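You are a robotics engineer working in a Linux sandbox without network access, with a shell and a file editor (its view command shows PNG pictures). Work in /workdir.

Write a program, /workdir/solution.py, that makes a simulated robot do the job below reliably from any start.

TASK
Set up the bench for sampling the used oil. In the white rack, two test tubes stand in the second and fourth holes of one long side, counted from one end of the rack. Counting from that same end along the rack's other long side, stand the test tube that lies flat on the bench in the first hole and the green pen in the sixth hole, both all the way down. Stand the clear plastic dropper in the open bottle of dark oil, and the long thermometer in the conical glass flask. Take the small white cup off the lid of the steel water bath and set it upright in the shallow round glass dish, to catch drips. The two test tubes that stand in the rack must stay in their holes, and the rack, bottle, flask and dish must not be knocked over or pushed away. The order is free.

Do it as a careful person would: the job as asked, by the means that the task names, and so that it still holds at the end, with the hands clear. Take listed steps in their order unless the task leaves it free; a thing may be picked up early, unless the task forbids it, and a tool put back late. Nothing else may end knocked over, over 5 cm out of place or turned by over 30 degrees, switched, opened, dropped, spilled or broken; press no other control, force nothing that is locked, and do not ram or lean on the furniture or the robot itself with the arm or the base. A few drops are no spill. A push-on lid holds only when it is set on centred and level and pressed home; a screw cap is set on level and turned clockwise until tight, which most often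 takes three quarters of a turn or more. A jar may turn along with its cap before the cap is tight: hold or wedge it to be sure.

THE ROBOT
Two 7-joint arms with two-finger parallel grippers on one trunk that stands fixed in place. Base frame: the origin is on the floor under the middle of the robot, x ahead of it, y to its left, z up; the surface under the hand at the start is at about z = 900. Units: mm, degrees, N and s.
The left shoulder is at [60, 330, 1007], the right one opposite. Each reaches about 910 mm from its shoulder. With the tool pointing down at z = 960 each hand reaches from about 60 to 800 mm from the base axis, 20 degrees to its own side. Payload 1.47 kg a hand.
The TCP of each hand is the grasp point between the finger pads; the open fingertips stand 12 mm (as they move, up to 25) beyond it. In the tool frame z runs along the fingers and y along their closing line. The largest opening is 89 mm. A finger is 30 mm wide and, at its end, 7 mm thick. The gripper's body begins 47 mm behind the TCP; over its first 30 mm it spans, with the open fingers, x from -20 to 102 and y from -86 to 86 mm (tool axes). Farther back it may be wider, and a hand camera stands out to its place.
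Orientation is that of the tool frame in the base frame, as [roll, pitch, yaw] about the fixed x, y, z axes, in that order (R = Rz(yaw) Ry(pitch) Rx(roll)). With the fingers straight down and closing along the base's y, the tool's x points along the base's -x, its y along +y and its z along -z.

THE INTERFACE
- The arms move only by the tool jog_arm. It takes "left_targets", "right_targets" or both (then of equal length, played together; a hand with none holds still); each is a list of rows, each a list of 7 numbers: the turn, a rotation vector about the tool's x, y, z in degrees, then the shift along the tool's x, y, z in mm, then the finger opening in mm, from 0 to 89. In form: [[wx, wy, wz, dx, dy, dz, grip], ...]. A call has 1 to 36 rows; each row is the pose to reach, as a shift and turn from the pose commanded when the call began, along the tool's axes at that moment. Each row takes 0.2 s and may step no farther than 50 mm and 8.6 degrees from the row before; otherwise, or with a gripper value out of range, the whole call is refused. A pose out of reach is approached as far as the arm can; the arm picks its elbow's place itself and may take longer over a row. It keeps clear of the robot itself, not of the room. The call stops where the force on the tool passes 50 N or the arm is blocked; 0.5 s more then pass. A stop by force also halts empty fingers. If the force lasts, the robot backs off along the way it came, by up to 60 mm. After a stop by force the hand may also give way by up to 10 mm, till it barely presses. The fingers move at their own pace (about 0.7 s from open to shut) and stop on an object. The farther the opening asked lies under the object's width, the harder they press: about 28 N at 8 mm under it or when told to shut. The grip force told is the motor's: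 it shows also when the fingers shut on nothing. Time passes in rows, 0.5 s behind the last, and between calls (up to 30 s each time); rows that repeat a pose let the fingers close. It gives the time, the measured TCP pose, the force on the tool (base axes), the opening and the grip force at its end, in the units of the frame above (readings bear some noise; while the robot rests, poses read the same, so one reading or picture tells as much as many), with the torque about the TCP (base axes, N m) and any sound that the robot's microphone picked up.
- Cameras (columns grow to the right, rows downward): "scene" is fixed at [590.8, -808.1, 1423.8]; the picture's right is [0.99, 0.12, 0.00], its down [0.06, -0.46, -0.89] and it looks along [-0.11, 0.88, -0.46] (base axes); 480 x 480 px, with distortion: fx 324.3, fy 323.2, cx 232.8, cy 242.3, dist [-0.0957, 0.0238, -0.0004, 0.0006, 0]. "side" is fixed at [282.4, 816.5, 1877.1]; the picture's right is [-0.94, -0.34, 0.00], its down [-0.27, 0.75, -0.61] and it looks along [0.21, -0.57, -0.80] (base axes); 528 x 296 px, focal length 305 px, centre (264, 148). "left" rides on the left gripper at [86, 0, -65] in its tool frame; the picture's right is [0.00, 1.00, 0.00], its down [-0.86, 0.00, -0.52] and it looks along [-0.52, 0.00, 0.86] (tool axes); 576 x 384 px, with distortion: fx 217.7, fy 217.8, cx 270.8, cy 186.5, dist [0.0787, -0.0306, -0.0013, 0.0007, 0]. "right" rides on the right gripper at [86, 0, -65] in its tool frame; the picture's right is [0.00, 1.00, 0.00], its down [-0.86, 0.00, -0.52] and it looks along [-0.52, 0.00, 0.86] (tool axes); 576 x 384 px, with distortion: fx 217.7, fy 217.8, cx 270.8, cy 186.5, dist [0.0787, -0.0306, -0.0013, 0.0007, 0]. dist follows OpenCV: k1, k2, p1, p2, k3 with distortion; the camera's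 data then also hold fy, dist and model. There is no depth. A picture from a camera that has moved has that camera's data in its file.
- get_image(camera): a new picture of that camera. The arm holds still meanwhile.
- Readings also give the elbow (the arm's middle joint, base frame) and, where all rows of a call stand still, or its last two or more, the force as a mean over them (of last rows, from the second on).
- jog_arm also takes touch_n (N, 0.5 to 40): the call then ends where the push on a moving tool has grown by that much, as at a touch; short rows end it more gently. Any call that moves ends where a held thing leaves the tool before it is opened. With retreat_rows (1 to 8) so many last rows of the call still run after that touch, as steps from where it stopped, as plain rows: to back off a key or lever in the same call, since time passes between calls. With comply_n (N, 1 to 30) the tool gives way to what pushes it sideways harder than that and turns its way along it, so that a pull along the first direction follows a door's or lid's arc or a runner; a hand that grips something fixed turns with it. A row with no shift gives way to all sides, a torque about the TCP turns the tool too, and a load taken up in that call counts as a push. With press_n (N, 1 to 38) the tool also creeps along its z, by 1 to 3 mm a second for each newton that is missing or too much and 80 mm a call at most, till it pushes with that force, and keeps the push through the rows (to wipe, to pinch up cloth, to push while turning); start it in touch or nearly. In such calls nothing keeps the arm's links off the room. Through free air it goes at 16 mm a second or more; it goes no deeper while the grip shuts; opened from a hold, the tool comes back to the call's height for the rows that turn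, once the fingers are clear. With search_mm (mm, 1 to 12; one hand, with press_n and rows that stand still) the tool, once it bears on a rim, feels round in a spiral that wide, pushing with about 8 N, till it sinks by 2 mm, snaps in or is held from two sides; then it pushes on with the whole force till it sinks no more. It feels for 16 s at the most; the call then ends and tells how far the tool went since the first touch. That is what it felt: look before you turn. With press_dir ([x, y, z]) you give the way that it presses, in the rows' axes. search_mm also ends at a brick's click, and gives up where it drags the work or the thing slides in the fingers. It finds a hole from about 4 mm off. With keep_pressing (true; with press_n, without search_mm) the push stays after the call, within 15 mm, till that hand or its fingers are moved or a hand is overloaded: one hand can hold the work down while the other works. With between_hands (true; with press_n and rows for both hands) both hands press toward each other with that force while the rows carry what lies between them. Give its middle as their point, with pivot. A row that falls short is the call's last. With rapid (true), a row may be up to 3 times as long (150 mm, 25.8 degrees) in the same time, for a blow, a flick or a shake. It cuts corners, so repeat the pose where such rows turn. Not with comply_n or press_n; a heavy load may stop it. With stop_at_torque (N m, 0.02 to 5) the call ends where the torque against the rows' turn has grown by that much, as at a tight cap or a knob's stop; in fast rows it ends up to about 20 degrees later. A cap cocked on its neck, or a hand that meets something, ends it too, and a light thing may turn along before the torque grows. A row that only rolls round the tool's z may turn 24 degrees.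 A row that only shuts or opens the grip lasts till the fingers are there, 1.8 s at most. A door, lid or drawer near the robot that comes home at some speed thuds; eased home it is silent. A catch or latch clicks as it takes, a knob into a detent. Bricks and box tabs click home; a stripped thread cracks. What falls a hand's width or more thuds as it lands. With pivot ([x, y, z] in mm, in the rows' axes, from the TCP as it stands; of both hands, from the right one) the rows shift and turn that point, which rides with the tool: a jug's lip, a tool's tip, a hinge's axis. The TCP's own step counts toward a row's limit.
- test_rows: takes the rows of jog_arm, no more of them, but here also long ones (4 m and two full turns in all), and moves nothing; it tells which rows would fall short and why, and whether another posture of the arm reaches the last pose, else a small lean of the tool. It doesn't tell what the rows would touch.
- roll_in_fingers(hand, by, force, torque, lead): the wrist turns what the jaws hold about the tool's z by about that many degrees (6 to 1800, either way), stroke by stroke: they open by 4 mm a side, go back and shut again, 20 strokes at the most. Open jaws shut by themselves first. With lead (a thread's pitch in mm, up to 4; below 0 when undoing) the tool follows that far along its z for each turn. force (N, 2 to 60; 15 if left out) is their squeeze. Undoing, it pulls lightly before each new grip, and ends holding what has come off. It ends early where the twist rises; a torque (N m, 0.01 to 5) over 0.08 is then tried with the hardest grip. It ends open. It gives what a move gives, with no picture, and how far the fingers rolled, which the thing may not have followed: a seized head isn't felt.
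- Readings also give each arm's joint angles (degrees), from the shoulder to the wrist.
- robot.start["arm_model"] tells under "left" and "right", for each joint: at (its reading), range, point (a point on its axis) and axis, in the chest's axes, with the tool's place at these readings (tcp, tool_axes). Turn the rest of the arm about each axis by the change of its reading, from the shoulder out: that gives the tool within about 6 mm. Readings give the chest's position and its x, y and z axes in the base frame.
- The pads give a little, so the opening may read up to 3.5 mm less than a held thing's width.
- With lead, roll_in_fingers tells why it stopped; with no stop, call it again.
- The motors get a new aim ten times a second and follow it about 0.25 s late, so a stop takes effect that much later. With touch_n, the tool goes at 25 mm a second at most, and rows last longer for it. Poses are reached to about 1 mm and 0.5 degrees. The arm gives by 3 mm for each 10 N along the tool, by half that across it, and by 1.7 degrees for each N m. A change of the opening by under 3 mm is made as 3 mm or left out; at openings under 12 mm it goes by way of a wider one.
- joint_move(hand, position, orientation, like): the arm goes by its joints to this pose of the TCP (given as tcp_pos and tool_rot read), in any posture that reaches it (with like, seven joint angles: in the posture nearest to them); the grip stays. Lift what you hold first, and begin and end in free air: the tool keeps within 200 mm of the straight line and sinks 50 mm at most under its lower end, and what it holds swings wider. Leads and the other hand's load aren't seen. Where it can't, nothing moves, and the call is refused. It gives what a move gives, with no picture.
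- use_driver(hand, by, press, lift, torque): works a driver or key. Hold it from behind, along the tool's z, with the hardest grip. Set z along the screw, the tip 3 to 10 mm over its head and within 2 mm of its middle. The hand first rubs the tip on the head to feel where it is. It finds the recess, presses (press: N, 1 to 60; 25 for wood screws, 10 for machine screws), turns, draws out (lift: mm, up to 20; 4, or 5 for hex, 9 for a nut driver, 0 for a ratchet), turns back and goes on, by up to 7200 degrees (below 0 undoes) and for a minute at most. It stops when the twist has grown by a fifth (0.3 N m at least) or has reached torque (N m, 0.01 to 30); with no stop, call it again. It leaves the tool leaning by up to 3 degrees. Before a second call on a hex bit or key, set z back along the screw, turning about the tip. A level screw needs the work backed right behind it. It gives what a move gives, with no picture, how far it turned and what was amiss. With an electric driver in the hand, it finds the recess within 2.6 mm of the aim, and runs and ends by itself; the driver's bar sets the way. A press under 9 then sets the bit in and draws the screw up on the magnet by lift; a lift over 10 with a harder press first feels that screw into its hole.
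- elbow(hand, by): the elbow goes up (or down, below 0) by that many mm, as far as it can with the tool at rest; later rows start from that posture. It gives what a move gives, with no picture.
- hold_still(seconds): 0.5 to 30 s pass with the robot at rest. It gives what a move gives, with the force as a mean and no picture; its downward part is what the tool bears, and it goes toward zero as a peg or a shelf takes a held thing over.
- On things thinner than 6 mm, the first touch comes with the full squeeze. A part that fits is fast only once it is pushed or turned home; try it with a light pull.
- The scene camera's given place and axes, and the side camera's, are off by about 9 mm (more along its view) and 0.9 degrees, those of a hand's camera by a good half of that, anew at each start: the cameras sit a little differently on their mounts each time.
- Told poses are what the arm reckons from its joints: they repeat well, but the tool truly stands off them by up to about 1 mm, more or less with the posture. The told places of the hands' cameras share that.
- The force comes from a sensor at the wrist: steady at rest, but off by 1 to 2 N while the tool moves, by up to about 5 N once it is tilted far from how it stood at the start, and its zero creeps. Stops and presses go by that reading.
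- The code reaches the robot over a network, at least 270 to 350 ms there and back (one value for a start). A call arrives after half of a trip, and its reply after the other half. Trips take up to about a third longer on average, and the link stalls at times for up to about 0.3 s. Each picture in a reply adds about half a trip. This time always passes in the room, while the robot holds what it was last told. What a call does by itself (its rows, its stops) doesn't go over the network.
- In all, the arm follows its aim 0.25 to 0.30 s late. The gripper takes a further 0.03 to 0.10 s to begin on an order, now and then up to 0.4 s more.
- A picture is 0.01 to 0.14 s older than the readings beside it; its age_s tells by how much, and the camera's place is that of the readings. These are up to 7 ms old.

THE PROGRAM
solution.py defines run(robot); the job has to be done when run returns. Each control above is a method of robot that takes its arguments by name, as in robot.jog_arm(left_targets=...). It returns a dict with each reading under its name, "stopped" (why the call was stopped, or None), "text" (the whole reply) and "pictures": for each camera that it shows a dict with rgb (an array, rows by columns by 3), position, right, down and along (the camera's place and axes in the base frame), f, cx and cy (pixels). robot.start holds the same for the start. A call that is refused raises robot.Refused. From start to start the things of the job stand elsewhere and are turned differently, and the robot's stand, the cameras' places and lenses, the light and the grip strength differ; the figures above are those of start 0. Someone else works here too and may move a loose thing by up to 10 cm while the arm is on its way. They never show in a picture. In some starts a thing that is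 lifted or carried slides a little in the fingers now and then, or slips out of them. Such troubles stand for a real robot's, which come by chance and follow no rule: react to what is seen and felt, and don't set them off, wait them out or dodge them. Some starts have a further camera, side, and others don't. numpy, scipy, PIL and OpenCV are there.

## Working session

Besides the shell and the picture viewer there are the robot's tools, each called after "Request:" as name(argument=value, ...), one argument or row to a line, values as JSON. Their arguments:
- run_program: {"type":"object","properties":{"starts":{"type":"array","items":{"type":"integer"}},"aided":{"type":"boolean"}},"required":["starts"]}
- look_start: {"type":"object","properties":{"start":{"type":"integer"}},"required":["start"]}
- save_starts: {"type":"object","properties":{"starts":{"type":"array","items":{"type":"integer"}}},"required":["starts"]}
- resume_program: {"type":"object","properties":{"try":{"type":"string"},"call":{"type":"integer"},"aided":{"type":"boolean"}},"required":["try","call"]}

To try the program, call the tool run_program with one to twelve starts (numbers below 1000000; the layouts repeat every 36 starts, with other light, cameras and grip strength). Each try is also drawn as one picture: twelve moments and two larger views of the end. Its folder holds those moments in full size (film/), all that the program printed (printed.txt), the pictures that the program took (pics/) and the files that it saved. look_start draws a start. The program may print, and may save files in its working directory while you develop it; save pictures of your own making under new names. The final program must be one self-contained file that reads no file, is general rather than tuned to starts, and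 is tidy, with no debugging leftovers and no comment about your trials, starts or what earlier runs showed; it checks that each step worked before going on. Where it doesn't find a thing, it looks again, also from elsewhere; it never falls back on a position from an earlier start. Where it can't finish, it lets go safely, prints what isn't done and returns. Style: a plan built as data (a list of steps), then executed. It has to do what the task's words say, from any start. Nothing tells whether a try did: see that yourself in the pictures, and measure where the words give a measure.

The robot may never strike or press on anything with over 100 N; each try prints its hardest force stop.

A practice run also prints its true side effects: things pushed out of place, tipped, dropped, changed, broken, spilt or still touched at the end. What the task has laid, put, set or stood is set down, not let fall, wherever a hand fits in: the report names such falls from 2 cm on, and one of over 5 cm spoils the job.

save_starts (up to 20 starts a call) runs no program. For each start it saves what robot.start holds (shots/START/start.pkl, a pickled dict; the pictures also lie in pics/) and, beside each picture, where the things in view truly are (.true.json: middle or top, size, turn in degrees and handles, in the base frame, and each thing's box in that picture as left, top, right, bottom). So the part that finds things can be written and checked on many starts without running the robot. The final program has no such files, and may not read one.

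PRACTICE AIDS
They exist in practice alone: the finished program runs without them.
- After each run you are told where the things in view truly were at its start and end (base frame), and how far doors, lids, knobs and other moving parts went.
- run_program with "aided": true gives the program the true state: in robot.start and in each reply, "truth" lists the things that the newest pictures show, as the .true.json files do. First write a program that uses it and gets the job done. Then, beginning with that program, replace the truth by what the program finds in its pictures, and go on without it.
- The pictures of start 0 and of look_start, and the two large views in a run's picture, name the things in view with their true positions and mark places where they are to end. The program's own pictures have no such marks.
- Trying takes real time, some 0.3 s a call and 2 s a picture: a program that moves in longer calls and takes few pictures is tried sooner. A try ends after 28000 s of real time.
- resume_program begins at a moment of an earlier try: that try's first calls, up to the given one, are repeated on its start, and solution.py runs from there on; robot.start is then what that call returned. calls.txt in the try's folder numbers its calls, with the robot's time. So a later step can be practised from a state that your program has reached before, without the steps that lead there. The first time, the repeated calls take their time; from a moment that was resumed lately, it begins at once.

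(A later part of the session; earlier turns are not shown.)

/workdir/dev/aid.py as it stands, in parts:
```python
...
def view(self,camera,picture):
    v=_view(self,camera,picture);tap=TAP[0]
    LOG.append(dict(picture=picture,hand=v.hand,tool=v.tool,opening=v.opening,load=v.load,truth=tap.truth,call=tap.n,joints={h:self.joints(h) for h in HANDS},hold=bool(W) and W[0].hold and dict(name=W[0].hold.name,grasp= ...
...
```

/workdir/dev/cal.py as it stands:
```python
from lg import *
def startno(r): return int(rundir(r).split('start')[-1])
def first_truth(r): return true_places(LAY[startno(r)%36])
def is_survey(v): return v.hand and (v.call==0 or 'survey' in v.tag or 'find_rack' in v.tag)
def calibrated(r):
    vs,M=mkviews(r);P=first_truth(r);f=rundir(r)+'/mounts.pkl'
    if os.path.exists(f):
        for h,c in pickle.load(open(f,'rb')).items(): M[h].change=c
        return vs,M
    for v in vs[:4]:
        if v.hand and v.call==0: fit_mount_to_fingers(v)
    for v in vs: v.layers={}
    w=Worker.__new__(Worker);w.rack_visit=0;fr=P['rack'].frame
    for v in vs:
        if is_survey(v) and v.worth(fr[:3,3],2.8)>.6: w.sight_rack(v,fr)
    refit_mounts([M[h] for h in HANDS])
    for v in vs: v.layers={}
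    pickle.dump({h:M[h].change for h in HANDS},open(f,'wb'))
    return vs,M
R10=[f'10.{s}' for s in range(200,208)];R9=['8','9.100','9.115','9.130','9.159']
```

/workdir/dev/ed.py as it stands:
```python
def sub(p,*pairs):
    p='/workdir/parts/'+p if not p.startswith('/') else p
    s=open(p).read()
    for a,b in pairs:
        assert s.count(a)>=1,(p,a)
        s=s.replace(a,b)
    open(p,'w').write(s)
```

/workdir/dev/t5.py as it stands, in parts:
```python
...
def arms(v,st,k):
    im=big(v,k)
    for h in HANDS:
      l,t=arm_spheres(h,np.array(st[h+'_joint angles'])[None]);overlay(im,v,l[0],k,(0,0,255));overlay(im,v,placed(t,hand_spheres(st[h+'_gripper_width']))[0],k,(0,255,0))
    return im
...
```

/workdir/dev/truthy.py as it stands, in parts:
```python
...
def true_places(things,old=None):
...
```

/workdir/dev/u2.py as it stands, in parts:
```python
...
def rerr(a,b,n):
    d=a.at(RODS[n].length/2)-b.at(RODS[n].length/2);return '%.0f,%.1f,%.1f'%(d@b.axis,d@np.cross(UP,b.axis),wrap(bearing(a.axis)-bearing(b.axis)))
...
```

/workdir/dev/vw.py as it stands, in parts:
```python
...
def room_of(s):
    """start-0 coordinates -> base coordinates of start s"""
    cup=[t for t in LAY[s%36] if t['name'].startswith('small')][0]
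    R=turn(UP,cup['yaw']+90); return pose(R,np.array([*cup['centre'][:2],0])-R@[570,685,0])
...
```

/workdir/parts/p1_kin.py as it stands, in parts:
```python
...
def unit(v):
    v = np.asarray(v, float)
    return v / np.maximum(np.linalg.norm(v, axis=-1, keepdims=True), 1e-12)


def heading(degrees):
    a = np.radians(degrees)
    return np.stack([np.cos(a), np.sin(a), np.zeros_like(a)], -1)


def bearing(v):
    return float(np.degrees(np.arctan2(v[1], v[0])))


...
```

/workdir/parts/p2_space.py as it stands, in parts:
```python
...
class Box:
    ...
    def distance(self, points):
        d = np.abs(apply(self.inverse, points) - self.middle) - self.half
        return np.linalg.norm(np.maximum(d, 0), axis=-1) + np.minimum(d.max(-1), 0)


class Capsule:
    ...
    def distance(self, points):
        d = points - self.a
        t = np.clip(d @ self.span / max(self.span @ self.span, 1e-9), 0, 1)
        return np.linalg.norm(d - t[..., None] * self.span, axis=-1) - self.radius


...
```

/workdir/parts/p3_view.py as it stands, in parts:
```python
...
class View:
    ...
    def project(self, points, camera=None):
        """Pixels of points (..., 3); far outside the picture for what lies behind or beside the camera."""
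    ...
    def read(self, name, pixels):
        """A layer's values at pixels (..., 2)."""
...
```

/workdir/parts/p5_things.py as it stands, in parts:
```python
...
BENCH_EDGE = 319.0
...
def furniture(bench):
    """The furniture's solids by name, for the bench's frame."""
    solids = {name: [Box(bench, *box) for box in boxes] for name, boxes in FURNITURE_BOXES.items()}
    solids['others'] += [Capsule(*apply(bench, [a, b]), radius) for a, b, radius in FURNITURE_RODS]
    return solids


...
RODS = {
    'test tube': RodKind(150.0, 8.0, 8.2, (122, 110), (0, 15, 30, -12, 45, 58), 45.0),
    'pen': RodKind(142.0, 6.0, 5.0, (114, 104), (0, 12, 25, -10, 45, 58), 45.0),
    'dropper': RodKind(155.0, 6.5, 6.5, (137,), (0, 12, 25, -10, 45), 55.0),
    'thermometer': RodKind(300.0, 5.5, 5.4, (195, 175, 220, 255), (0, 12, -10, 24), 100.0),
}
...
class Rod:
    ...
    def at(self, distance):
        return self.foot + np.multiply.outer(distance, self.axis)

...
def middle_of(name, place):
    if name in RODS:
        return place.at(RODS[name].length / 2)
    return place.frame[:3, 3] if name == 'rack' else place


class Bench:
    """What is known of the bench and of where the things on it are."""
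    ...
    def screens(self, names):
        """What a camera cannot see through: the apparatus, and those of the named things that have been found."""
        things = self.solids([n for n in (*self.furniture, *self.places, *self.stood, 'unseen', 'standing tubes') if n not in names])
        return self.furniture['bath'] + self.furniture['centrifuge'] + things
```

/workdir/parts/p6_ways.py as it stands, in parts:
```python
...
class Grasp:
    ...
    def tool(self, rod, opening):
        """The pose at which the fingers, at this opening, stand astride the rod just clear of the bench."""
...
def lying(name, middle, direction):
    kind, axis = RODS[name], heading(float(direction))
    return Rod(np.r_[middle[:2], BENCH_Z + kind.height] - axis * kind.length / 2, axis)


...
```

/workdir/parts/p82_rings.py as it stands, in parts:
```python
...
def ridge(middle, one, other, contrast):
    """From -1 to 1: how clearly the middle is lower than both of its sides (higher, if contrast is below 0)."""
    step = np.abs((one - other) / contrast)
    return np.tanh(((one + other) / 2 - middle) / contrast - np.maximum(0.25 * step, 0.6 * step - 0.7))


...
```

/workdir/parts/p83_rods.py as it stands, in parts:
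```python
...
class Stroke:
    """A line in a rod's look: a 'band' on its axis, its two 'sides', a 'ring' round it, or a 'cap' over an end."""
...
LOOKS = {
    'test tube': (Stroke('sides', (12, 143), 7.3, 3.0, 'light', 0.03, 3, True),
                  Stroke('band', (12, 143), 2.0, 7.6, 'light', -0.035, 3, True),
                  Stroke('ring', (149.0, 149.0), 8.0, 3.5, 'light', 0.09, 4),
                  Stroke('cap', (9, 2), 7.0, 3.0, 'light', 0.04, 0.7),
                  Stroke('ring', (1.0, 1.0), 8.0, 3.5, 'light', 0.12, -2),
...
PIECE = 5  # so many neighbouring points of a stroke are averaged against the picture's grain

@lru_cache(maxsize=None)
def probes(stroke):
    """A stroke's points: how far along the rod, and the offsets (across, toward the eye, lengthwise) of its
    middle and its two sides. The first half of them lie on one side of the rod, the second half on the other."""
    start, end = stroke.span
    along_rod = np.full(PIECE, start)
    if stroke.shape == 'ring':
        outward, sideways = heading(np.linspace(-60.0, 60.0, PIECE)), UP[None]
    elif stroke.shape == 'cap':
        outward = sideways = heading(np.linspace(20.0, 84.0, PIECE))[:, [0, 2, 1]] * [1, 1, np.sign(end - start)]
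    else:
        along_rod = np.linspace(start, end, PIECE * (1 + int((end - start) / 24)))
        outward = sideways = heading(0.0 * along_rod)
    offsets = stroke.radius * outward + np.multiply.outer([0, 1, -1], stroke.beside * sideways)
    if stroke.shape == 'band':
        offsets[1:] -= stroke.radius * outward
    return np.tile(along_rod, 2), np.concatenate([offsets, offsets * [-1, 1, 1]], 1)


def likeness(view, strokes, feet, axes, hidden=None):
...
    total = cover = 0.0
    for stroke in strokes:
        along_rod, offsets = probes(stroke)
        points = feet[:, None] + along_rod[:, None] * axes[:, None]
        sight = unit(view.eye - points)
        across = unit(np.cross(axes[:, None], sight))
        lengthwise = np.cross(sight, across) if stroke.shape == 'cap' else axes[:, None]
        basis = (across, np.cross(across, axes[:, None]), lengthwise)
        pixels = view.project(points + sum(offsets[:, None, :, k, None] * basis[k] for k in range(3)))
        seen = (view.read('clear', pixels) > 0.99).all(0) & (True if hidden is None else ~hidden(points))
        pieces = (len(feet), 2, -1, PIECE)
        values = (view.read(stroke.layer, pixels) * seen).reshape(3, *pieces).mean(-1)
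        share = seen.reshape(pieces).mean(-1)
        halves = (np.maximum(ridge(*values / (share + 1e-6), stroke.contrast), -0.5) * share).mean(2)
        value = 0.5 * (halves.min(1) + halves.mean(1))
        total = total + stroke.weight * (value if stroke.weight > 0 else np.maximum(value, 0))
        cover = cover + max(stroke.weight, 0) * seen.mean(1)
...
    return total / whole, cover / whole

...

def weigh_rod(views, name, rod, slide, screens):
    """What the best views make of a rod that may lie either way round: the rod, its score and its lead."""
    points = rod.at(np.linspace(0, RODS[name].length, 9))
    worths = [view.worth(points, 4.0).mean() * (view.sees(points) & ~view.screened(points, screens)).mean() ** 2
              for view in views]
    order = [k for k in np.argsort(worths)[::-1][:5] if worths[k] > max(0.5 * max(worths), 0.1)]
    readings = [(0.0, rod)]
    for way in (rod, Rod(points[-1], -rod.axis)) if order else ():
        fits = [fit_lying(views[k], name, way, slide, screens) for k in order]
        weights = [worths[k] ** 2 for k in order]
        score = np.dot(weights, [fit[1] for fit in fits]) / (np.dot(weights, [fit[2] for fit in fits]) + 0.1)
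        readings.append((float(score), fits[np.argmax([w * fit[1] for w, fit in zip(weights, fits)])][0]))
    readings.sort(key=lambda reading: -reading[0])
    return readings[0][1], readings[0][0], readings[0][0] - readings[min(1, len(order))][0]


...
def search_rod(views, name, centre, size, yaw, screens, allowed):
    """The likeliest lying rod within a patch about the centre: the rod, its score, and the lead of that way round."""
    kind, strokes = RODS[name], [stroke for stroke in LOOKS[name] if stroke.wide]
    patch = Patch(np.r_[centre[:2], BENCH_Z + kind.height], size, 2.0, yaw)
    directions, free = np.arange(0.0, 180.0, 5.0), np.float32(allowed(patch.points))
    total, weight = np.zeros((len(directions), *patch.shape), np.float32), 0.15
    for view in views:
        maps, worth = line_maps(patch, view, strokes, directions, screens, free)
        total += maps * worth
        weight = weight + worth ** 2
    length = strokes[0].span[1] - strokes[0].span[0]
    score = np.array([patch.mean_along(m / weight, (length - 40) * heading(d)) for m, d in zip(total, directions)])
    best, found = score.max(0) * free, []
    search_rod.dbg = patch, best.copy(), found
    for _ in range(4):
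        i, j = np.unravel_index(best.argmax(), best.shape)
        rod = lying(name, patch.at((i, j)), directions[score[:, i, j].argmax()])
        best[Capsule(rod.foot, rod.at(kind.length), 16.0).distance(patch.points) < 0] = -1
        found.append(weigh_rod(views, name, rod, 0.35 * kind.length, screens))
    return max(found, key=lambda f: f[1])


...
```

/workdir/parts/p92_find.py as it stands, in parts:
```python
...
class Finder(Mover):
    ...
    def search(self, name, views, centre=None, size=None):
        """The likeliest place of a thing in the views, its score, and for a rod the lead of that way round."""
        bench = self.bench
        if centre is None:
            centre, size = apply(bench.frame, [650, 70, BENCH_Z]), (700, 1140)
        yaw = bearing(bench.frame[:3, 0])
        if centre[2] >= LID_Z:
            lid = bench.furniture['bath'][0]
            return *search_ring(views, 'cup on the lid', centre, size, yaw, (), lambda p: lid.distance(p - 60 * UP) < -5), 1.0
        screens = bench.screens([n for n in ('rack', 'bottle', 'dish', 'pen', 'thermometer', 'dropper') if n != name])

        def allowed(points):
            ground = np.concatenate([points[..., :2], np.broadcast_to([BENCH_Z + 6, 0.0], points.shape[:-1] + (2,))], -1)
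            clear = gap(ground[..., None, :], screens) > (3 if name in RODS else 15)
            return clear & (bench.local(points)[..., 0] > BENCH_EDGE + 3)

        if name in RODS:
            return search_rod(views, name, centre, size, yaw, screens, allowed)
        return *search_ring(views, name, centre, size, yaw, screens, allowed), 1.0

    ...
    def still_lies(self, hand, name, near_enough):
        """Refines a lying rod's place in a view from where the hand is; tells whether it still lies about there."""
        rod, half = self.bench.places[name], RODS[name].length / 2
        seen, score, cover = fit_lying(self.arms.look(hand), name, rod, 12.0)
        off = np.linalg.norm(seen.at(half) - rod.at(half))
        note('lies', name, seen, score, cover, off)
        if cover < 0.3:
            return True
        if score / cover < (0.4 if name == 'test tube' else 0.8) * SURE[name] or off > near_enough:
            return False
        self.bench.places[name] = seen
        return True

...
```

View /workdir/dev/a.png

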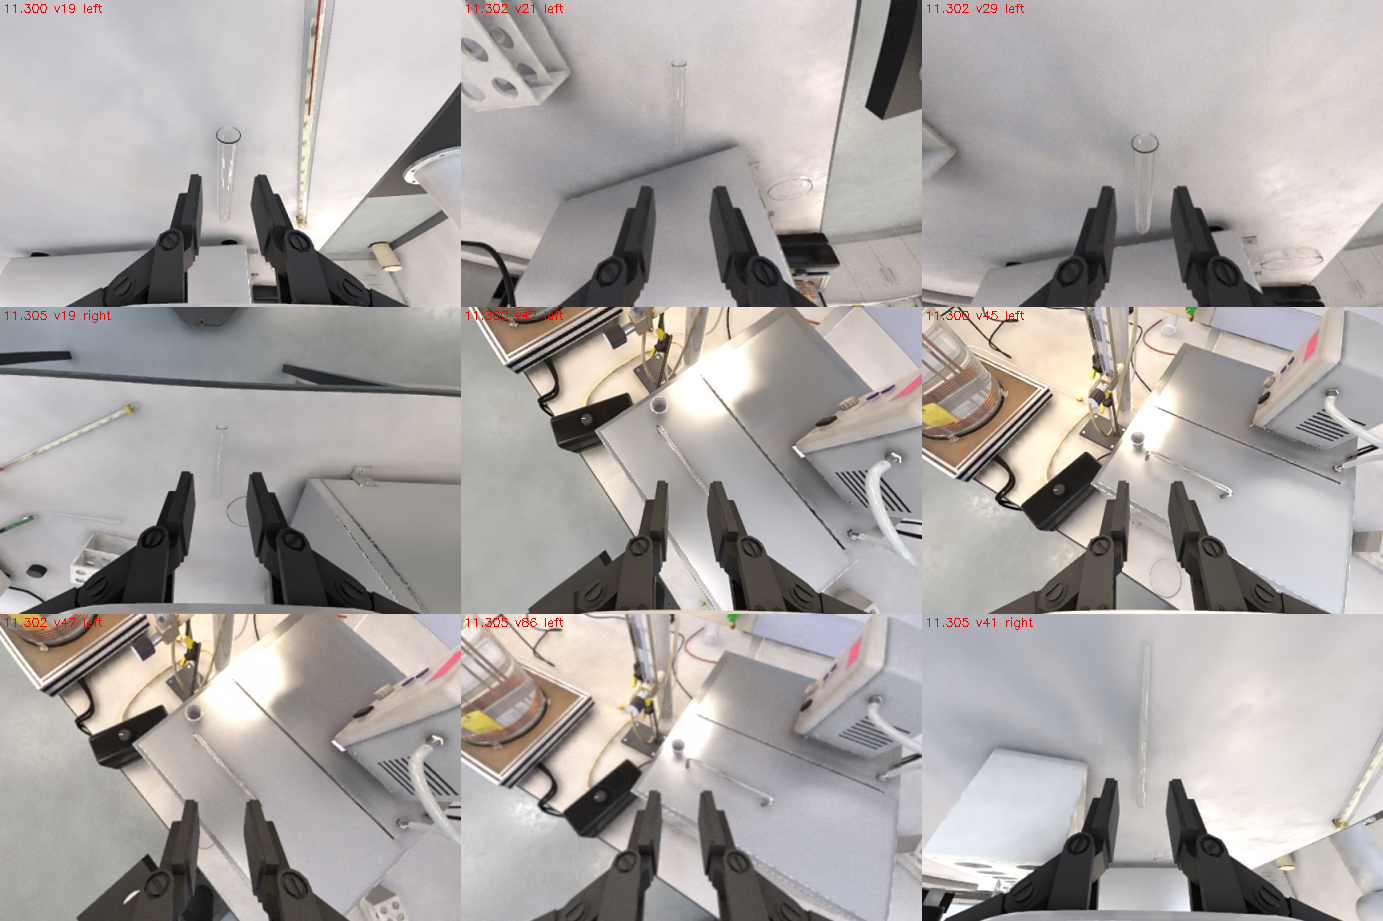

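```bash
cd /workdir/dev; python - <<'E'
from ed import sub
p='/workdir/parts/p83_rods.py';s=open(p).read()
a=s.index("@lru_cache(maxsize=None)\ndef probes");b=s.index("def weigh_rod")
s=s[:a]+'''@lru_cache(maxsize=None)
def probes(stroke):
    """A stroke's points: how far along the rod, and their offsets and directions as (across, toward the eye, lengthwise).

    The first half of them lie on one side of the rod, the second half on the other."""
    start, end = stroke.span
    along_rod = np.full(PIECE, start)
    if stroke.shape == 'ring':
        angles = np.linspace(-64.0, 64.0, PIECE)
        outward, tangents = heading(angles), heading(angles + 90)
    elif stroke.shape == 'cap':
        angles = np.linspace(20.0, 84.0, PIECE)
        outward, tangents = (heading(a)[:, [0, 2, 1]] * [1, 1, np.sign(end - start)] for a in (angles, angles + 90))
    else:
        along_rod = np.linspace(start, end, PIECE * (1 + int((end - start) / 24)))
        outward, tangents = heading(0.0 * along_rod), np.tile(UP, (len(along_rod), 1))
    return np.tile(along_rod, 2), *(np.concatenate([v, v * [-1, 1, 1]]) for v in (stroke.radius * outward, tangents))


def likeness(view, strokes, feet, axes, hidden=None):
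    """For rod poses (n, 3): how much the view shows these strokes there, and how much of them it covers."""
    total = cover = 0.0
    for stroke in strokes:
        along_rod, offsets, tangents = probes(stroke)
        points = feet[:, None] + along_rod[:, None] * axes[:, None]
        sight = unit(view.eye - points)
        across = unit(np.cross(axes[:, None], sight))
        lengthwise = np.cross(sight, across) if stroke.shape == 'cap' else axes[:, None]
        basis = (across, np.cross(across, axes[:, None]), lengthwise)
        middle = points + sum(offsets[:, k, None] * basis[k] for k in range(3))
        aside = stroke.beside * unit(np.cross(sum(tangents[:, k, None] * basis[k] for k in range(3)), sight))
        ground = points if stroke.shape == 'band' else middle
        pixels = view.project(np.stack([middle, ground + aside, ground - aside]))
        seen = (view.read('clear', pixels) > 0.99).all(0) & (True if hidden is None else ~hidden(points))
        pieces = (len(feet), 2, -1, PIECE)
        values = (view.read(stroke.layer, pixels) * seen).reshape(3, *pieces).mean(-1)
        share = seen.reshape(pieces).mean(-1)
        halves = (np.maximum(ridge(*values / (share + 1e-6), stroke.contrast), -0.5) * share).mean(2)
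        value = 0.5 * (halves.min(1) + halves.mean(1))
        total = total + stroke.weight * (value if stroke.weight > 0 else np.maximum(value, 0))
        cover = cover + max(stroke.weight, 0) * seen.mean(1)
    whole = sum(max(stroke.weight, 0) for stroke in strokes)
    return total / whole, cover / whole


def fit_lying(view, name, rod, screens, rough=False):
    """Refines a lying rod's place, known to a few mm or only roughly: the rod, its likeness and its cover."""
    half = RODS[name].length / 2
    middle, direction = rod.at(half), bearing(rod.axis)
    marks = np.arange(-3 * half - 20, 3 * half + 20, 4.0)
    screened = view.screened(rod.at(half + marks), screens)

    def hidden(points):
        return np.interp((points - rod.at(half)) @ rod.axis, marks, screened) > 0.5

    look, body = LOOKS[name], [stroke for stroke in LOOKS[name] if stroke.wide]
    sliding, fine, tilt = np.arange(-0.7 * half, 0.7 * half, 1.5), np.arange(-1.0, 1.1, 0.5), 75 / half
    if rough:
        stages = [(body, [0], np.arange(-6.0, 6.1, 1.5), tilt * np.arange(-4.5, 4.6, 1.5)), (body, sliding[::4], [0], [0]),
                  (body, [0], 2 * fine, 2 * tilt * fine), (look, sliding, [0], [0]), (look, 2 * fine, 2 * fine, [0])]
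    else:
        stages = [(look, np.arange(-12.0, 12.1), np.arange(-5.0, 5.1), 3 * tilt * fine)]
    stages += [(look, [0], fine, 1.2 * tilt * fine), (look, fine, fine, [0])]
    for strokes, *steps in stages:
        ahead, aside, turned = np.array(list(product(*steps)), float).T
        middles = middle + ahead[:, None] * heading(direction) + aside[:, None] * heading(direction + 90)
        axes = heading(direction + turned)
        score, cover = likeness(view, strokes, middles - half * axes, axes, hidden)
        best = np.argmax(score / (cover + 0.3) - (2e-4 if rough else 2e-3) * (np.abs(ahead) + np.abs(aside) + np.abs(turned)))
        middle, direction = middles[best], direction + turned[best]
    return lying(name, middle, direction), float(score[best]), float(cover[best])


'''+s[b:]
open(p,'w').write(s)
sub('p83_rods.py',("def weigh_rod(views, name, rod, slide, screens):","def weigh_rod(views, name, rod, screens):"),
("fit_lying(views[k], name, way, slide, screens)","fit_lying(views[k], name, way, screens, True)"),
("weigh_rod(views, name, rod, 0.35 * kind.length, screens)","weigh_rod(views, name, rod, screens)"),
("""                  Stroke('cap', (9, 2), 7.0""","""                  Stroke('ring', (149.0, 149.0), 20.0, 3.5, 'light', 0.09, -4),
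                  Stroke('cap', (9, 2), 7.0"""))
sub('p5_things.py',("""        return self.furniture['bath'] + self.furniture['centrifuge'] + things""","""        return self.furniture['bath'] + self.furniture['centrifuge'] + things

    def screens_for(self, name):
        \"\"\"What may hide a thing or be taken for it; for a rod, that includes the edge of the bench.\"\"\"
        edge = [Box(self.frame, (-900, -1500, 890), (BENCH_EDGE + 1, 1500, 912))] if name in RODS else []
        return edge + self.screens([n for n in ('rack', 'bottle', 'dish', 'pen', 'thermometer', 'dropper') if n != name])"""))
sub('p92_find.py',("bench.screens([n for n in ('rack', 'bottle', 'dish', 'pen', 'thermometer', 'dropper') if n != name])","bench.screens_for(name)"),
("fit_lying(self.arms.look(hand), name, rod, 12.0)","fit_lying(self.arms.look(hand), name, rod, self.bench.screens_for(name))"))
E
cat > u8.py <<'E'
from cal import *
from u2 import rerr
# hover and low views: fit from a disturbed truth, and from a place 70 mm off
rng=np.random.default_rng(0)
for r in eval(sys.argv[1]):
    vs,M=calibrated(r);T=first_truth(r);B=Bench(room_of(startno(r)));B.places.update(T);out=[]
    for i,v in enumerate(vs):
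        if not(v.hand and ('still_lies' in v.tag or 'take_rod locate' in v.tag)): continue
        P=true_places(v.truth);n=min([n for n in RODS if n in P],key=lambda n:Capsule(P[n].foot,P[n].at(RODS[n].length),0).distance(v.tool[:3,3]*[1,1,0]+[0,0,905]))
        if n not in sys.argv[2]: continue
        B.places.update({k:P[k] for k in RODS if k in P})
        t=P[n];m=middle_of(n,t);g=lying(n,m+rng.uniform(-3,3,3),bearing(t.axis)+rng.uniform(-1.5,1.5))
        rod,s,c=fit_lying(v,n,g,B.screens_for(n));f=[fit_lying(v,n,lying(n,m+55*heading(a+bearing(t.axis)),bearing(t.axis)),B.screens_for(n)) for a in(0.,50.,130.,180.,230.,310.)]
        f=[x[1]/x[2] if x[2]>.3 else 0 for x in f]
        out.append(f'v{i} {n[:3]} z{v.tool[2,3]-900:.0f} {rerr(rod,t,n)} {s/c:.2f}/{max(f[0],f[3]):.2f}/{max(f[1:3]+f[4:]):.2f}')
    print(r,' | '.join(out[:9]))
E
export OMP_NUM_THREADS=1; python u8.py "R9+['11.300','11.301','11.302','11.305']" "test tube" > o1.txt 2>&1 &  python u8.py "['11.300','11.301','11.302','11.305']" "dropper" > o2.txt 2>&1; wait; cat o1.txt o2.txt
```

```text
8 v13 tes z195 -0,1.4,0.6 0.62/0.24/0.07
9.100 v17 tes z191 -0,2.9,0.1 0.84/0.38/0.08
9.115 v17 tes z191 -0,-0.5,0.0 0.71/0.37/0.01
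9.130 v17 tes z196 1,-0.5,-0.1 0.83/0.56/0.04 | v18 tes z191 -0,0.7,-0.2 0.80/0.35/0.09
9.159 v17 tes z192 1,-1.1,1.0 0.57/0.28/0.03
11.300 v18 tes z194 1,1.8,-0.7 0.79/0.55/0.05 | v19 tes z60 2,3.4,-2.4 0.39/0.15/0.23 | v23 tes z59 2,3.1,-2.1 0.43/0.14/0.19
11.301 v21 tes z190 -1,1.3,-0.4 0.77/0.37/0.01 | v22 tes z58 -1,0.7,-1.1 0.80/0.33/0.13 | v25 tes z191 -2,0.8,-0.2 0.80/0.32/0.00 | v26 tes z57 -1,0.3,-0.8 0.72/0.28/0.11
11.302 v21 tes z194 -1,-0.8,-0.1 0.52/0.33/0.02 | v22 tes z59 -1,-4.1,2.3 0.47/0.31/0.11 | v25 tes z194 -1,-0.7,-0.4 0.60/0.44/0.01 | v28 tes z194 -1,-1.1,-0.2 0.59/0.41/0.03 | v29 tes z60 -1,2.7,-2.3 0.53/0.24/0.11
11.305 v19 tes z191 0,0.8,-0.2 0.57/0.29/0.01 | v20 tes z56 1,1.0,-0.7 0.64/0.62/0.02 | v23 tes z194 -2,-2.0,-0.0 0.42/0.15/0.08 | v24 tes z59 -0,-0.4,-0.8 0.44/0.37/0.08
11.300 v34 dro z191 -2,2.1,1.5 0.68/0.63/0.04 | v35 dro z57 -3,1.1,0.1 0.73/0.74/0.00 | v36 dro z191 -1,2.4,0.8 0.70/0.60/0.09 | v37 dro z57 4,0.5,1.1 0.74/0.69/0.00
11.301 v42 dro z195 -1,0.4,-0.2 0.87/0.47/0.01 | v43 dro z60 -0,0.4,0.4 0.55/0.33/0.00
11.302 v41 dro z191 -4,-0.4,0.6 0.85/0.67/0.06 | v42 dro z56 -4,-1.4,1.1 0.69/0.58/0.10
11.305 v36 dro z194 -1,-0.1,1.5 0.74/0.28/0.04 | v37 dro z60 -2,-0.6,1.6 0.57/0.37/0.21 | v40 dro z195 0,-0.0,0.7 0.83/0.44/0.02 | v41 dro z58 -1,-1.1,2.4 0.46/0.49/0.40 | v44 dro z194 -1,-0.8,0.7 0.70/0.25/0.02 | v45 dro z60 -1,-1.0,1.0 0.63/0.26/0.15 | v48 dro z195 -2,-0.5,1.6 0.71/0.35/0.08 | v49 dro z60 -1,-0.1,1.7 0.56/0.38/0.16 | v52 dro z194 -2,-0.3,0.5 0.73/0.31/0.02
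```

```bash
cd /workdir; wc -l parts/*; cat parts/p0_head.py parts/p1_kin.py parts/p2_space.py
```

```text
    13 parts/p0_head.py
   148 parts/p1_kin.py
   245 parts/p2_space.py
   246 parts/p3_view.py
   123 parts/p4_calib.py
   168 parts/p5_things.py
   230 parts/p6_ways.py
   127 parts/p7_arms.py
    71 parts/p81_bench.py
    72 parts/p82_rings.py
   187 parts/p83_rods.py
    48 parts/p91_move.py
   228 parts/p92_find.py
   345 parts/p93_work.py
  2251 total
import warnings
from contextlib import suppress
from copy import copy
from dataclasses import dataclass
from functools import lru_cache
from itertools import product

import cv2
import numpy as np
from scipy import ndimage
from scipy.optimize import least_squares
from scipy.spatial.transform import Rotation

# ---------------------------------------------------------------- geometry and kinematics

UP = np.array([0.0, 0.0, 1.0])
HANDS = ('left', 'right')
OTHER = {'left': 'right', 'right': 'left'}
SHOULDER = {'left': np.array([60.0, 330.0, 1007.0]), 'right': np.array([60.0, -330.0, 1007.0])}
LINKS = ((0, 0, 0), (-90, 0, 0), (90, 0, 293), (90, 52.5, 0), (90, 77.5, 342.5), (90, 0, 0), (-90, 76, 97))
FLANGE_TO_TCP = 149.8
JOINT_SIGN = {'left': np.array([-1, 1, -1, -1, -1, 1, -1.0]), 'right': np.array([1, 1, 1, -1, 1, 1, 1.0])}
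JOINT_ZERO = np.array([0, 0, 0, 180, 0, 0, 0.0])
JOINT_LOW = np.array([-175, -116, -175, 24, -175, -95, -175.0])
JOINT_HIGH = np.array([175, 118, 175, 165, 175, 178, 175.0])


def unit(v):
    v = np.asarray(v, float)
    return v / np.maximum(np.linalg.norm(v, axis=-1, keepdims=True), 1e-12)


def heading(degrees):
    a = np.radians(degrees)
    return np.stack([np.cos(a), np.sin(a), np.zeros_like(a)], -1)


def bearing(v):
    return float(np.degrees(np.arctan2(v[1], v[0])))


def wrap(degrees):
    return (np.asarray(degrees) + 180.0) % 360.0 - 180.0


def turn(axis, degrees):
    return Rotation.from_rotvec(unit(axis) * np.radians(degrees)).as_matrix()


def pose(rotation, position):
    m = np.eye(4)
    m[:3, :3], m[:3, 3] = rotation, position
    return m


def tool_axes(x, z):
    return np.stack([x, np.cross(z, x), z], 1)


def shifted(m, by):
    return pose(m[:3, :3], m[:3, 3] + by)


def apply(m, points):
    return np.asarray(points, float) @ m[:3, :3].T + m[:3, 3]


def pose_gap(a, b):
    """Distance and angle between two poses."""
    angle = Rotation.from_matrix(a[:3, :3].T @ b[:3, :3]).magnitude()
    return float(np.linalg.norm(a[:3, 3] - b[:3, 3])), float(np.degrees(angle))


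def link_matrix(index, theta):
    alpha, a, d = LINKS[index]
    ca, sa = np.cos(np.radians(alpha)), np.sin(np.radians(alpha))
    c, s = np.cos(theta), np.sin(theta)
    m = np.zeros(np.shape(theta) + (4, 4))
    m[..., 0, 0], m[..., 0, 1], m[..., 0, 3] = c, -s, a
    m[..., 1, 0], m[..., 1, 1], m[..., 1, 2], m[..., 1, 3] = s * ca, c * ca, -sa, -sa * d
    m[..., 2, 0], m[..., 2, 1], m[..., 2, 2], m[..., 2, 3] = s * sa, c * sa, ca, ca * d
    m[..., 3, 3] = 1.0
    return m


def link_frames(hand, joints):
    """Frames of the seven links and of the tool, for joint readings of shape (..., 7)."""
    theta = np.radians(np.asarray(joints, float) * JOINT_SIGN[hand] + JOINT_ZERO)
    m = pose(np.eye(3), SHOULDER[hand])
    frames = []
    for i in range(7):
        m = m @ link_matrix(i, theta[..., i])
        frames.append(m)
    frames.append(m @ pose(np.eye(3), [0, 0, FLANGE_TO_TCP]))
    return np.stack(frames, -3)


def postures(hand, tool, step=4.0):
    """All postures that put the tool at this pose, sampled along the last joint."""
    t7 = np.radians(np.arange(-174.0, 174.1, step))
    f6 = tool @ pose(np.eye(3), [0, 0, -FLANGE_TO_TCP]) @ np.linalg.inv(link_matrix(6, t7))
    u6 = np.einsum('nji,nj->ni', f6[:, :3, :3], SHOULDER[hand] - f6[:, :3, 3])
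    upper, fore = np.array([-52.5, -293.0]), np.array([77.5, -342.5])
    lu, lf = np.linalg.norm(upper), np.linalg.norm(fore)
    cosine = (lu ** 2 + lf ** 2 - (u6 ** 2).sum(1)) / (2 * lu * lf)
    start = np.arctan2(upper[1], upper[0])
    t4 = np.arccos(np.clip(cosine, -1, 1)) + start - np.arctan2(fore[1], fore[0])
    ax, az = lu * np.cos(start - t4) - fore[0], fore[1] - lu * np.sin(start - t4)
    sine = az / np.maximum(np.hypot(u6[:, 0], u6[:, 1]), 1e-9)
    ok = (np.abs(cosine) < 1) & (np.abs(sine) < 1)
    if not ok.any():
        return np.zeros((0, 7))
    t7, f6, u6, t4, ax, sine = (x[ok] for x in (t7, f6, u6, t4, ax, sine))
    found = []
    for branch in (np.arcsin(sine), np.pi - np.arcsin(sine)):
        t6 = branch - np.arctan2(u6[:, 1], u6[:, 0])
        t5 = np.arctan2(0 * ax, ax) - np.arctan2(-u6[:, 2], np.cos(t6) * u6[:, 0] - np.sin(t6) * u6[:, 1])
        r = f6[:, :3, :3] @ (link_matrix(3, t4) @ link_matrix(4, t5) @ link_matrix(5, t6))[:, :3, :3].swapaxes(1, 2)
        t1, t3 = np.arctan2(r[:, 1, 2], r[:, 0, 2]), np.arctan2(r[:, 2, 1], -r[:, 2, 0])
        t2 = np.arccos(np.clip(r[:, 2, 2], -1, 1))
        found.append(np.stack([t1, t2, t3, t4, t5, t6, t7], 1))
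        found.append(np.stack([t1 + np.pi, -t2, t3 + np.pi, t4, t5, t6, t7], 1))
    joints = wrap((np.degrees(np.concatenate(found)) - JOINT_ZERO) * JOINT_SIGN[hand])
    return joints[joint_margin(joints) > 0]


def joint_margin(joints):
    return np.minimum(joints - JOINT_LOW, JOINT_HIGH - joints).min(-1)


def follow(hand, joints, tools):
    """Least-motion tracking of tool poses from postures (n, 7): gives (n, poses, 7) and who kept up."""
    q = np.array(joints, float)
    track, ok = [], np.ones(len(q), bool)
    for tool in tools:
        for _ in range(4):
            f = link_frames(hand, q)
            tcp = f[:, 7, :3, 3]
            spin = Rotation.from_matrix(tool[:3, :3] @ f[:, 7, :3, :3].swapaxes(1, 2)).as_rotvec()
            miss = np.concatenate([tool[:3, 3] - tcp, 300 * spin], 1)
            axes = f[:, :7, :3, 2] * JOINT_SIGN[hand][:, None]
            jac = np.concatenate([np.cross(axes, tcp[:, None] - f[:, :7, :3, 3]), 300 * axes], 2)
            gain = np.linalg.solve(jac.swapaxes(1, 2) @ jac + 25 * np.eye(6), miss[..., None])
            q = q + np.clip(np.degrees(jac @ gain)[..., 0], -12, 12)
        ok &= (np.linalg.norm(miss, axis=1) < 1.0) & (joint_margin(q) > 0)
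        track.append(q)
    return np.stack(track, 1), ok


def between(a, b, mm=25.0, degrees=6.0):
    """Poses on the straight way from a (left out) to b."""
    distance, angle = pose_gap(a, b)
    n = max(1, int(np.ceil(max(distance / mm, angle / degrees))))
    spin = Rotation.from_matrix(a[:3, :3].T @ b[:3, :3]).as_rotvec()
    return [pose(a[:3, :3] @ Rotation.from_rotvec(spin * k / n).as_matrix(),
                 a[:3, 3] + (b[:3, 3] - a[:3, 3]) * k / n) for k in range(1, n + 1)]


def along(corners, mm=25.0, degrees=6.0):
    """Poses on the straight ways from corner to corner, the first one included."""
    return [corners[0]] + [p for a, b in zip(corners, corners[1:]) for p in between(a, b, mm, degrees)]
# ---------------------------------------------------------------- what the arms must keep clear of

def beads(a, b, radius, end_radius=None, spacing=0.6):
    """Spheres (x, y, z, r) strung from a to b."""
    end_radius = radius if end_radius is None else end_radius
    n = 1 + int(np.ceil(np.linalg.norm(np.subtract(b, a)) / (spacing * min(radius, end_radius))))
    return np.linspace([*a, radius], [*b, end_radius], n)


ARM_SPHERES = (
    (0, beads((0, 0, -260), (0, 0, 0), 58, spacing=1.0)),
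    (1, np.concatenate([beads((0, 0, 0), (0, 0, 80), 54), beads((0, 0, 80), (0, -120, 65), 54),
                        beads((0, -130, 0), (0, -200, 0), 50)])),
    (2, beads((0, 0, -80), (52, 0, 0), 52)),
    (3, np.concatenate([beads((0, 0, 0), (0, 0, 85), 50), beads((0, 0, 85), (77, -80, 80), 48),
                        beads((77, -100, 0), (77, -200, 0), 45)])),
    (4, np.concatenate([beads((0, 0, -130), (0, 50, -50), 42), beads((0, 50, -50), (0, 50, 0), 43)])),
    (5, np.concatenate([beads((0, 0, 0), (76, -15, 0), 45), beads((76, -15, 0), (76, 85, 0), 41),
                        [[45, 35, 0, 40]]])),
)
LINK_SPHERES = {'right': ARM_SPHERES,
                'left': tuple((i, s * ([1, 1, -1, 1] if i % 2 else [1, -1, 1, 1])) for i, s in ARM_SPHERES)}


def fingertip(opening):
    """How far the fingertips stand beyond the TCP."""
    return 25.3 - 13.1 * (abs(opening - 20.0) / 69.0) ** 2.2


BODY_SPHERES = np.concatenate([
    beads((0, -29, -68), (0, 29, -68), 24), beads((0, -23, -95), (0, 23, -95), 31),
    beads((0, -15, -125), (0, 15, -125), 38), beads((40, 0, -130), (90, 0, -90), 11, spacing=1.5),
    [[95, 0, -82, 26], [-43, 0, -100, 27], [0, 45, -160, 15], [0, -45, -160, 15]]])


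@lru_cache(maxsize=None)
def hand_spheres(opening):
    """The gripper with its camera and fingers, in the tool frame."""
    parts = [BODY_SPHERES]
    half, tip = opening / 2, fingertip(opening)
    for side in (-1, 1):
        parts += [beads((-11, side * (half + 3.5), tip - 4), (11, side * (half + 3.5), tip - 4), 4, spacing=2)]
        parts += [beads((x, side * (half + 7), tip - 17), (x, side * (half + 8), tip - 48), 8, spacing=1.4)
                  for x in (-7, 7)]
        parts += [beads((0, side * (half + 15), tip - 56), (0, side * (48 + 0.55 * half), -50), 15, spacing=1.2),
                  [[0, side * (42 + 0.3 * half), -66, 16]]]
    return np.concatenate(parts)


def arm_spheres(hand, joints):
    """Spheres of the arm's links for postures (n, 7), shape (n, m, 4), and the tool poses."""
    frames = link_frames(hand, joints)
    return np.concatenate([placed(frames[:, i], s) for i, s in LINK_SPHERES[hand]], 1), frames[:, 7]


def placed(frames, spheres):
    """Spheres carried by frames (n, 4, 4)."""
    out = np.empty((len(frames), len(spheres), 4))
    out[..., :3] = spheres[:, :3] @ frames[:, :3, :3].swapaxes(1, 2) + frames[:, None, :3, 3]
    out[..., 3] = spheres[:, 3]
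    return out


class Box:
    def __init__(self, frame, low, high):
        self.inverse = np.linalg.inv(frame)
        self.middle, self.half = np.add(high, low) / 2, np.subtract(high, low) / 2

    def distance(self, points):
        d = np.abs(apply(self.inverse, points) - self.middle) - self.half
        return np.linalg.norm(np.maximum(d, 0), axis=-1) + np.minimum(d.max(-1), 0)


class Capsule:
    def __init__(self, a, b, radius):
        self.a, self.span, self.radius = np.array(a, float), np.subtract(b, a), radius

    def distance(self, points):
        d = points - self.a
        t = np.clip(d @ self.span / max(self.span @ self.span, 1e-9), 0, 1)
        return np.linalg.norm(d - t[..., None] * self.span, axis=-1) - self.radius


class Column:
    """An upright cylinder."""

    def __init__(self, centre, radius, top):
        self.centre, self.radius, self.top = np.array(centre[:2], float), radius, top

    def distance(self, points):
        side = np.linalg.norm(points[..., :2] - self.centre, axis=-1) - self.radius
        above = points[..., 2] - self.top
        return np.hypot(np.maximum(side, 0), np.maximum(above, 0)) + np.minimum(np.maximum(side, above), 0)


def gap(spheres, solids):
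    """Least distance from each set of spheres (..., m, 4) to the solids."""
    least = np.full(spheres.shape[:-2], 1e3)
    points = np.ascontiguousarray(spheres[..., :3])
    for solid in solids:
        least = np.minimum(least, (solid.distance(points) - spheres[..., 3]).min(-1))
    return least


def mutual_gap(a, b):
    """Least distance between sets of spheres (n, i, 4) and (n, j, 4) or (j, 4)."""
    pa, pb = a[..., :3], b[..., :3]
    square = (pa ** 2).sum(-1)[..., :, None] + (pb ** 2).sum(-1)[..., None, :] - 2 * pa @ pb.swapaxes(-1, -2)
    return (np.sqrt(np.maximum(square, 0)) - a[..., :, None, 3] - b[..., None, :, 3]).min((-1, -2))


TRUNK = [Box(np.eye(4), (-140, -440, 0), (170, 440, 745)), Capsule((-60, 0, 740), (-60, 0, 1480), 40),
         Box(np.eye(4), (-130, -110, 1430), (30, 110, 1560))]
NEAR_SHOULDER = sum(len(s) for i, s in ARM_SPHERES if i <= 2)
BEYOND_ELBOW = sum(len(s) for i, s in ARM_SPHERES if i <= 3)
BASE_COLUMN = len(ARM_SPHERES[0][1])
JOINT_SWEEP = np.array([12, 12, 8, 9, 4, 5, 2.5])  # about how many mm the hand moves for a degree of each joint
EASY_POSTURE = np.array([25, 5, 0, 85, 0, 50, 0])
EASY_RANGE = np.array([75, 55, 70, 70, 100, 100, 150])
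LINK_ROOM = 18.0


class Space:
    """The room as one arm meets it, with a given opening and load."""

    def __init__(self, hand, solids, other_arm, opening, load=None):
        self.hand, self.solids, self.other_arm = hand, list(solids) + TRUNK, other_arm
        self.tool = hand_spheres(opening)
        if load is not None:
            self.tool = np.concatenate([self.tool, load])

    def tool_gap(self, tools):
        return gap(placed(np.reshape(tools, (-1, 4, 4)), self.tool), self.solids)

    def link_gap(self, joints):
        links, tools = arm_spheres(self.hand, np.reshape(joints, (-1, 7)))
        tool = placed(tools, self.tool)
        moving = links[:, BASE_COLUMN:]
        own = mutual_gap(np.concatenate([links[:, BEYOND_ELBOW:], tool], 1), links[:, :NEAR_SHOULDER])
        own = np.minimum(own, mutual_gap(tool, links[:, NEAR_SHOULDER:BEYOND_ELBOW]))
        other = mutual_gap(np.concatenate([moving, tool], 1), self.other_arm)
        return np.minimum(gap(moving, self.solids), np.minimum(own + 10, other - 15))

    def gap(self, joints):
        joints = np.reshape(joints, (-1, 7))
        return np.minimum(self.link_gap(joints), self.tool_gap(link_frames(self.hand, joints)[:, 7]))

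    def route(self, start, goal, rng, margin=32.0):
        """Postures to pass on the way to the goal (grown from both ends, then shortened), or None."""
        ends = np.array([start, goal])
        end_room = self.gap(ends) - 4

        def free(a, b):
            way = np.linspace(a, b, 2 + int(sweep(b - a) / 30))
            for part in (way[2::6], way):
                needed = np.minimum((end_room + 0.06 * sweep(part[:, None] - ends)).min(1), margin)
                if len(part) and (self.gap(part) < needed).any():
                    return False
            return True

        def grow(tree, aim, longest):
            nodes, parents = tree
            near = int(np.argmin(sweep(np.array(nodes) - aim)))
            step = aim - nodes[near]
            new = nodes[near] + step * min(1.0, longest / max(sweep(step), 1e-6))
            if not free(nodes[near], new):
                return None
            nodes.append(new)
            parents.append(near)
            return new

        def branch(tree):
            nodes, parents = tree
            chain, i = [], len(nodes) - 1
            while i >= 0:
                chain.append(nodes[i])
                i = parents[i]
            return chain

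        def shorten(way):
            for _ in range(3):
                way = [p for a, b in zip(way, way[1:]) for p in (a, (a + b) / 2)] + [way[-1]]
                short, i = [way[0]], 0
                while i < len(way) - 1:
                    i = next((j for j in range(len(way) - 1, i + 1, -1) if free(way[i], way[j])), i + 1)
                    short.append(way[i])
                way = short
            return way

        if free(start, goal):
            return [goal]
        trees = [([start], [-1]), ([goal], [-1])]
        for k in range(1200):
            slack = 35 + k / 8
            aim = rng.uniform(np.maximum(ends.min(0) - slack, JOINT_LOW + 6), np.minimum(ends.max(0) + slack, JOINT_HIGH - 6))
            new = grow(trees[k % 2], aim, rng.uniform(200, 700))
            if new is not None and grow(trees[1 - k % 2], new, 1e9) is not None:
                return shorten(branch(trees[0])[::-1] + branch(trees[1])[1:])[1:]
        return None

    def best_posture(self, now, ways, shunned=()):
        """Of ways (cost, corners, ...) the cheapest that the arm can track: (cost, first posture, way), or None."""
        best = None
        for way in sorted(ways, key=lambda w: w[0]):
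            if best is not None and way[0] + 8 > best[0]:
                break
            corners = way[1]
            q = postures(self.hand, corners[0], 7.0)
            q = q[joint_margin(q) > 4]
            for bad in shunned:
                q = q[np.abs(q - bad).max(1) > 20]
            if not len(q):
                continue
            cost = way[0] + posture_cost(q, now)
            keep = np.argsort(cost)[:40]
            q, cost = q[keep], cost[keep]
            room, margin = self.link_gap(q), joint_margin(q)
            keep = np.argsort(cost + tightness(room, margin))[:14]
            keep = keep[room[keep] > LINK_ROOM]
            if not len(keep) or (best is not None and (cost + tightness(room, margin))[keep].min() > best[0]):
                continue
            q, cost, room, margin = q[keep], cost[keep], room[keep], margin[keep]
            if len(corners) > 1:
                track, ok = follow(self.hand, q, along(corners, 40.0, 10.0)[1:])
                room = np.minimum(room, self.link_gap(track).reshape(len(q), -1).min(1))
                margin = np.where(ok, np.minimum(margin, joint_margin(track).min(1)), -1.0)
            cost = np.where((room > LINK_ROOM) & (margin > 3), cost + tightness(room, margin), np.inf)
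            if np.isfinite(cost.min()) and (best is None or cost.min() < best[0]):
                best = float(cost.min()), q[cost.argmin()], way
        return best


def sweep(change):
    """Roughly how far the hand moves for a change of the joints."""
    return (np.abs(change) * JOINT_SWEEP).sum(-1)


def posture_cost(joints, now):
    """Grows with the way from the present posture and with how contorted the arm is."""
    contortion = np.maximum(np.abs(joints - EASY_POSTURE) - EASY_RANGE, 0).sum(-1)
    return sweep(joints - now) / 200 + contortion / 12


def tightness(room, margin):
    return 0.4 * np.maximum(65 - room, 0) + 0.6 * np.maximum(22 - margin, 0)
```

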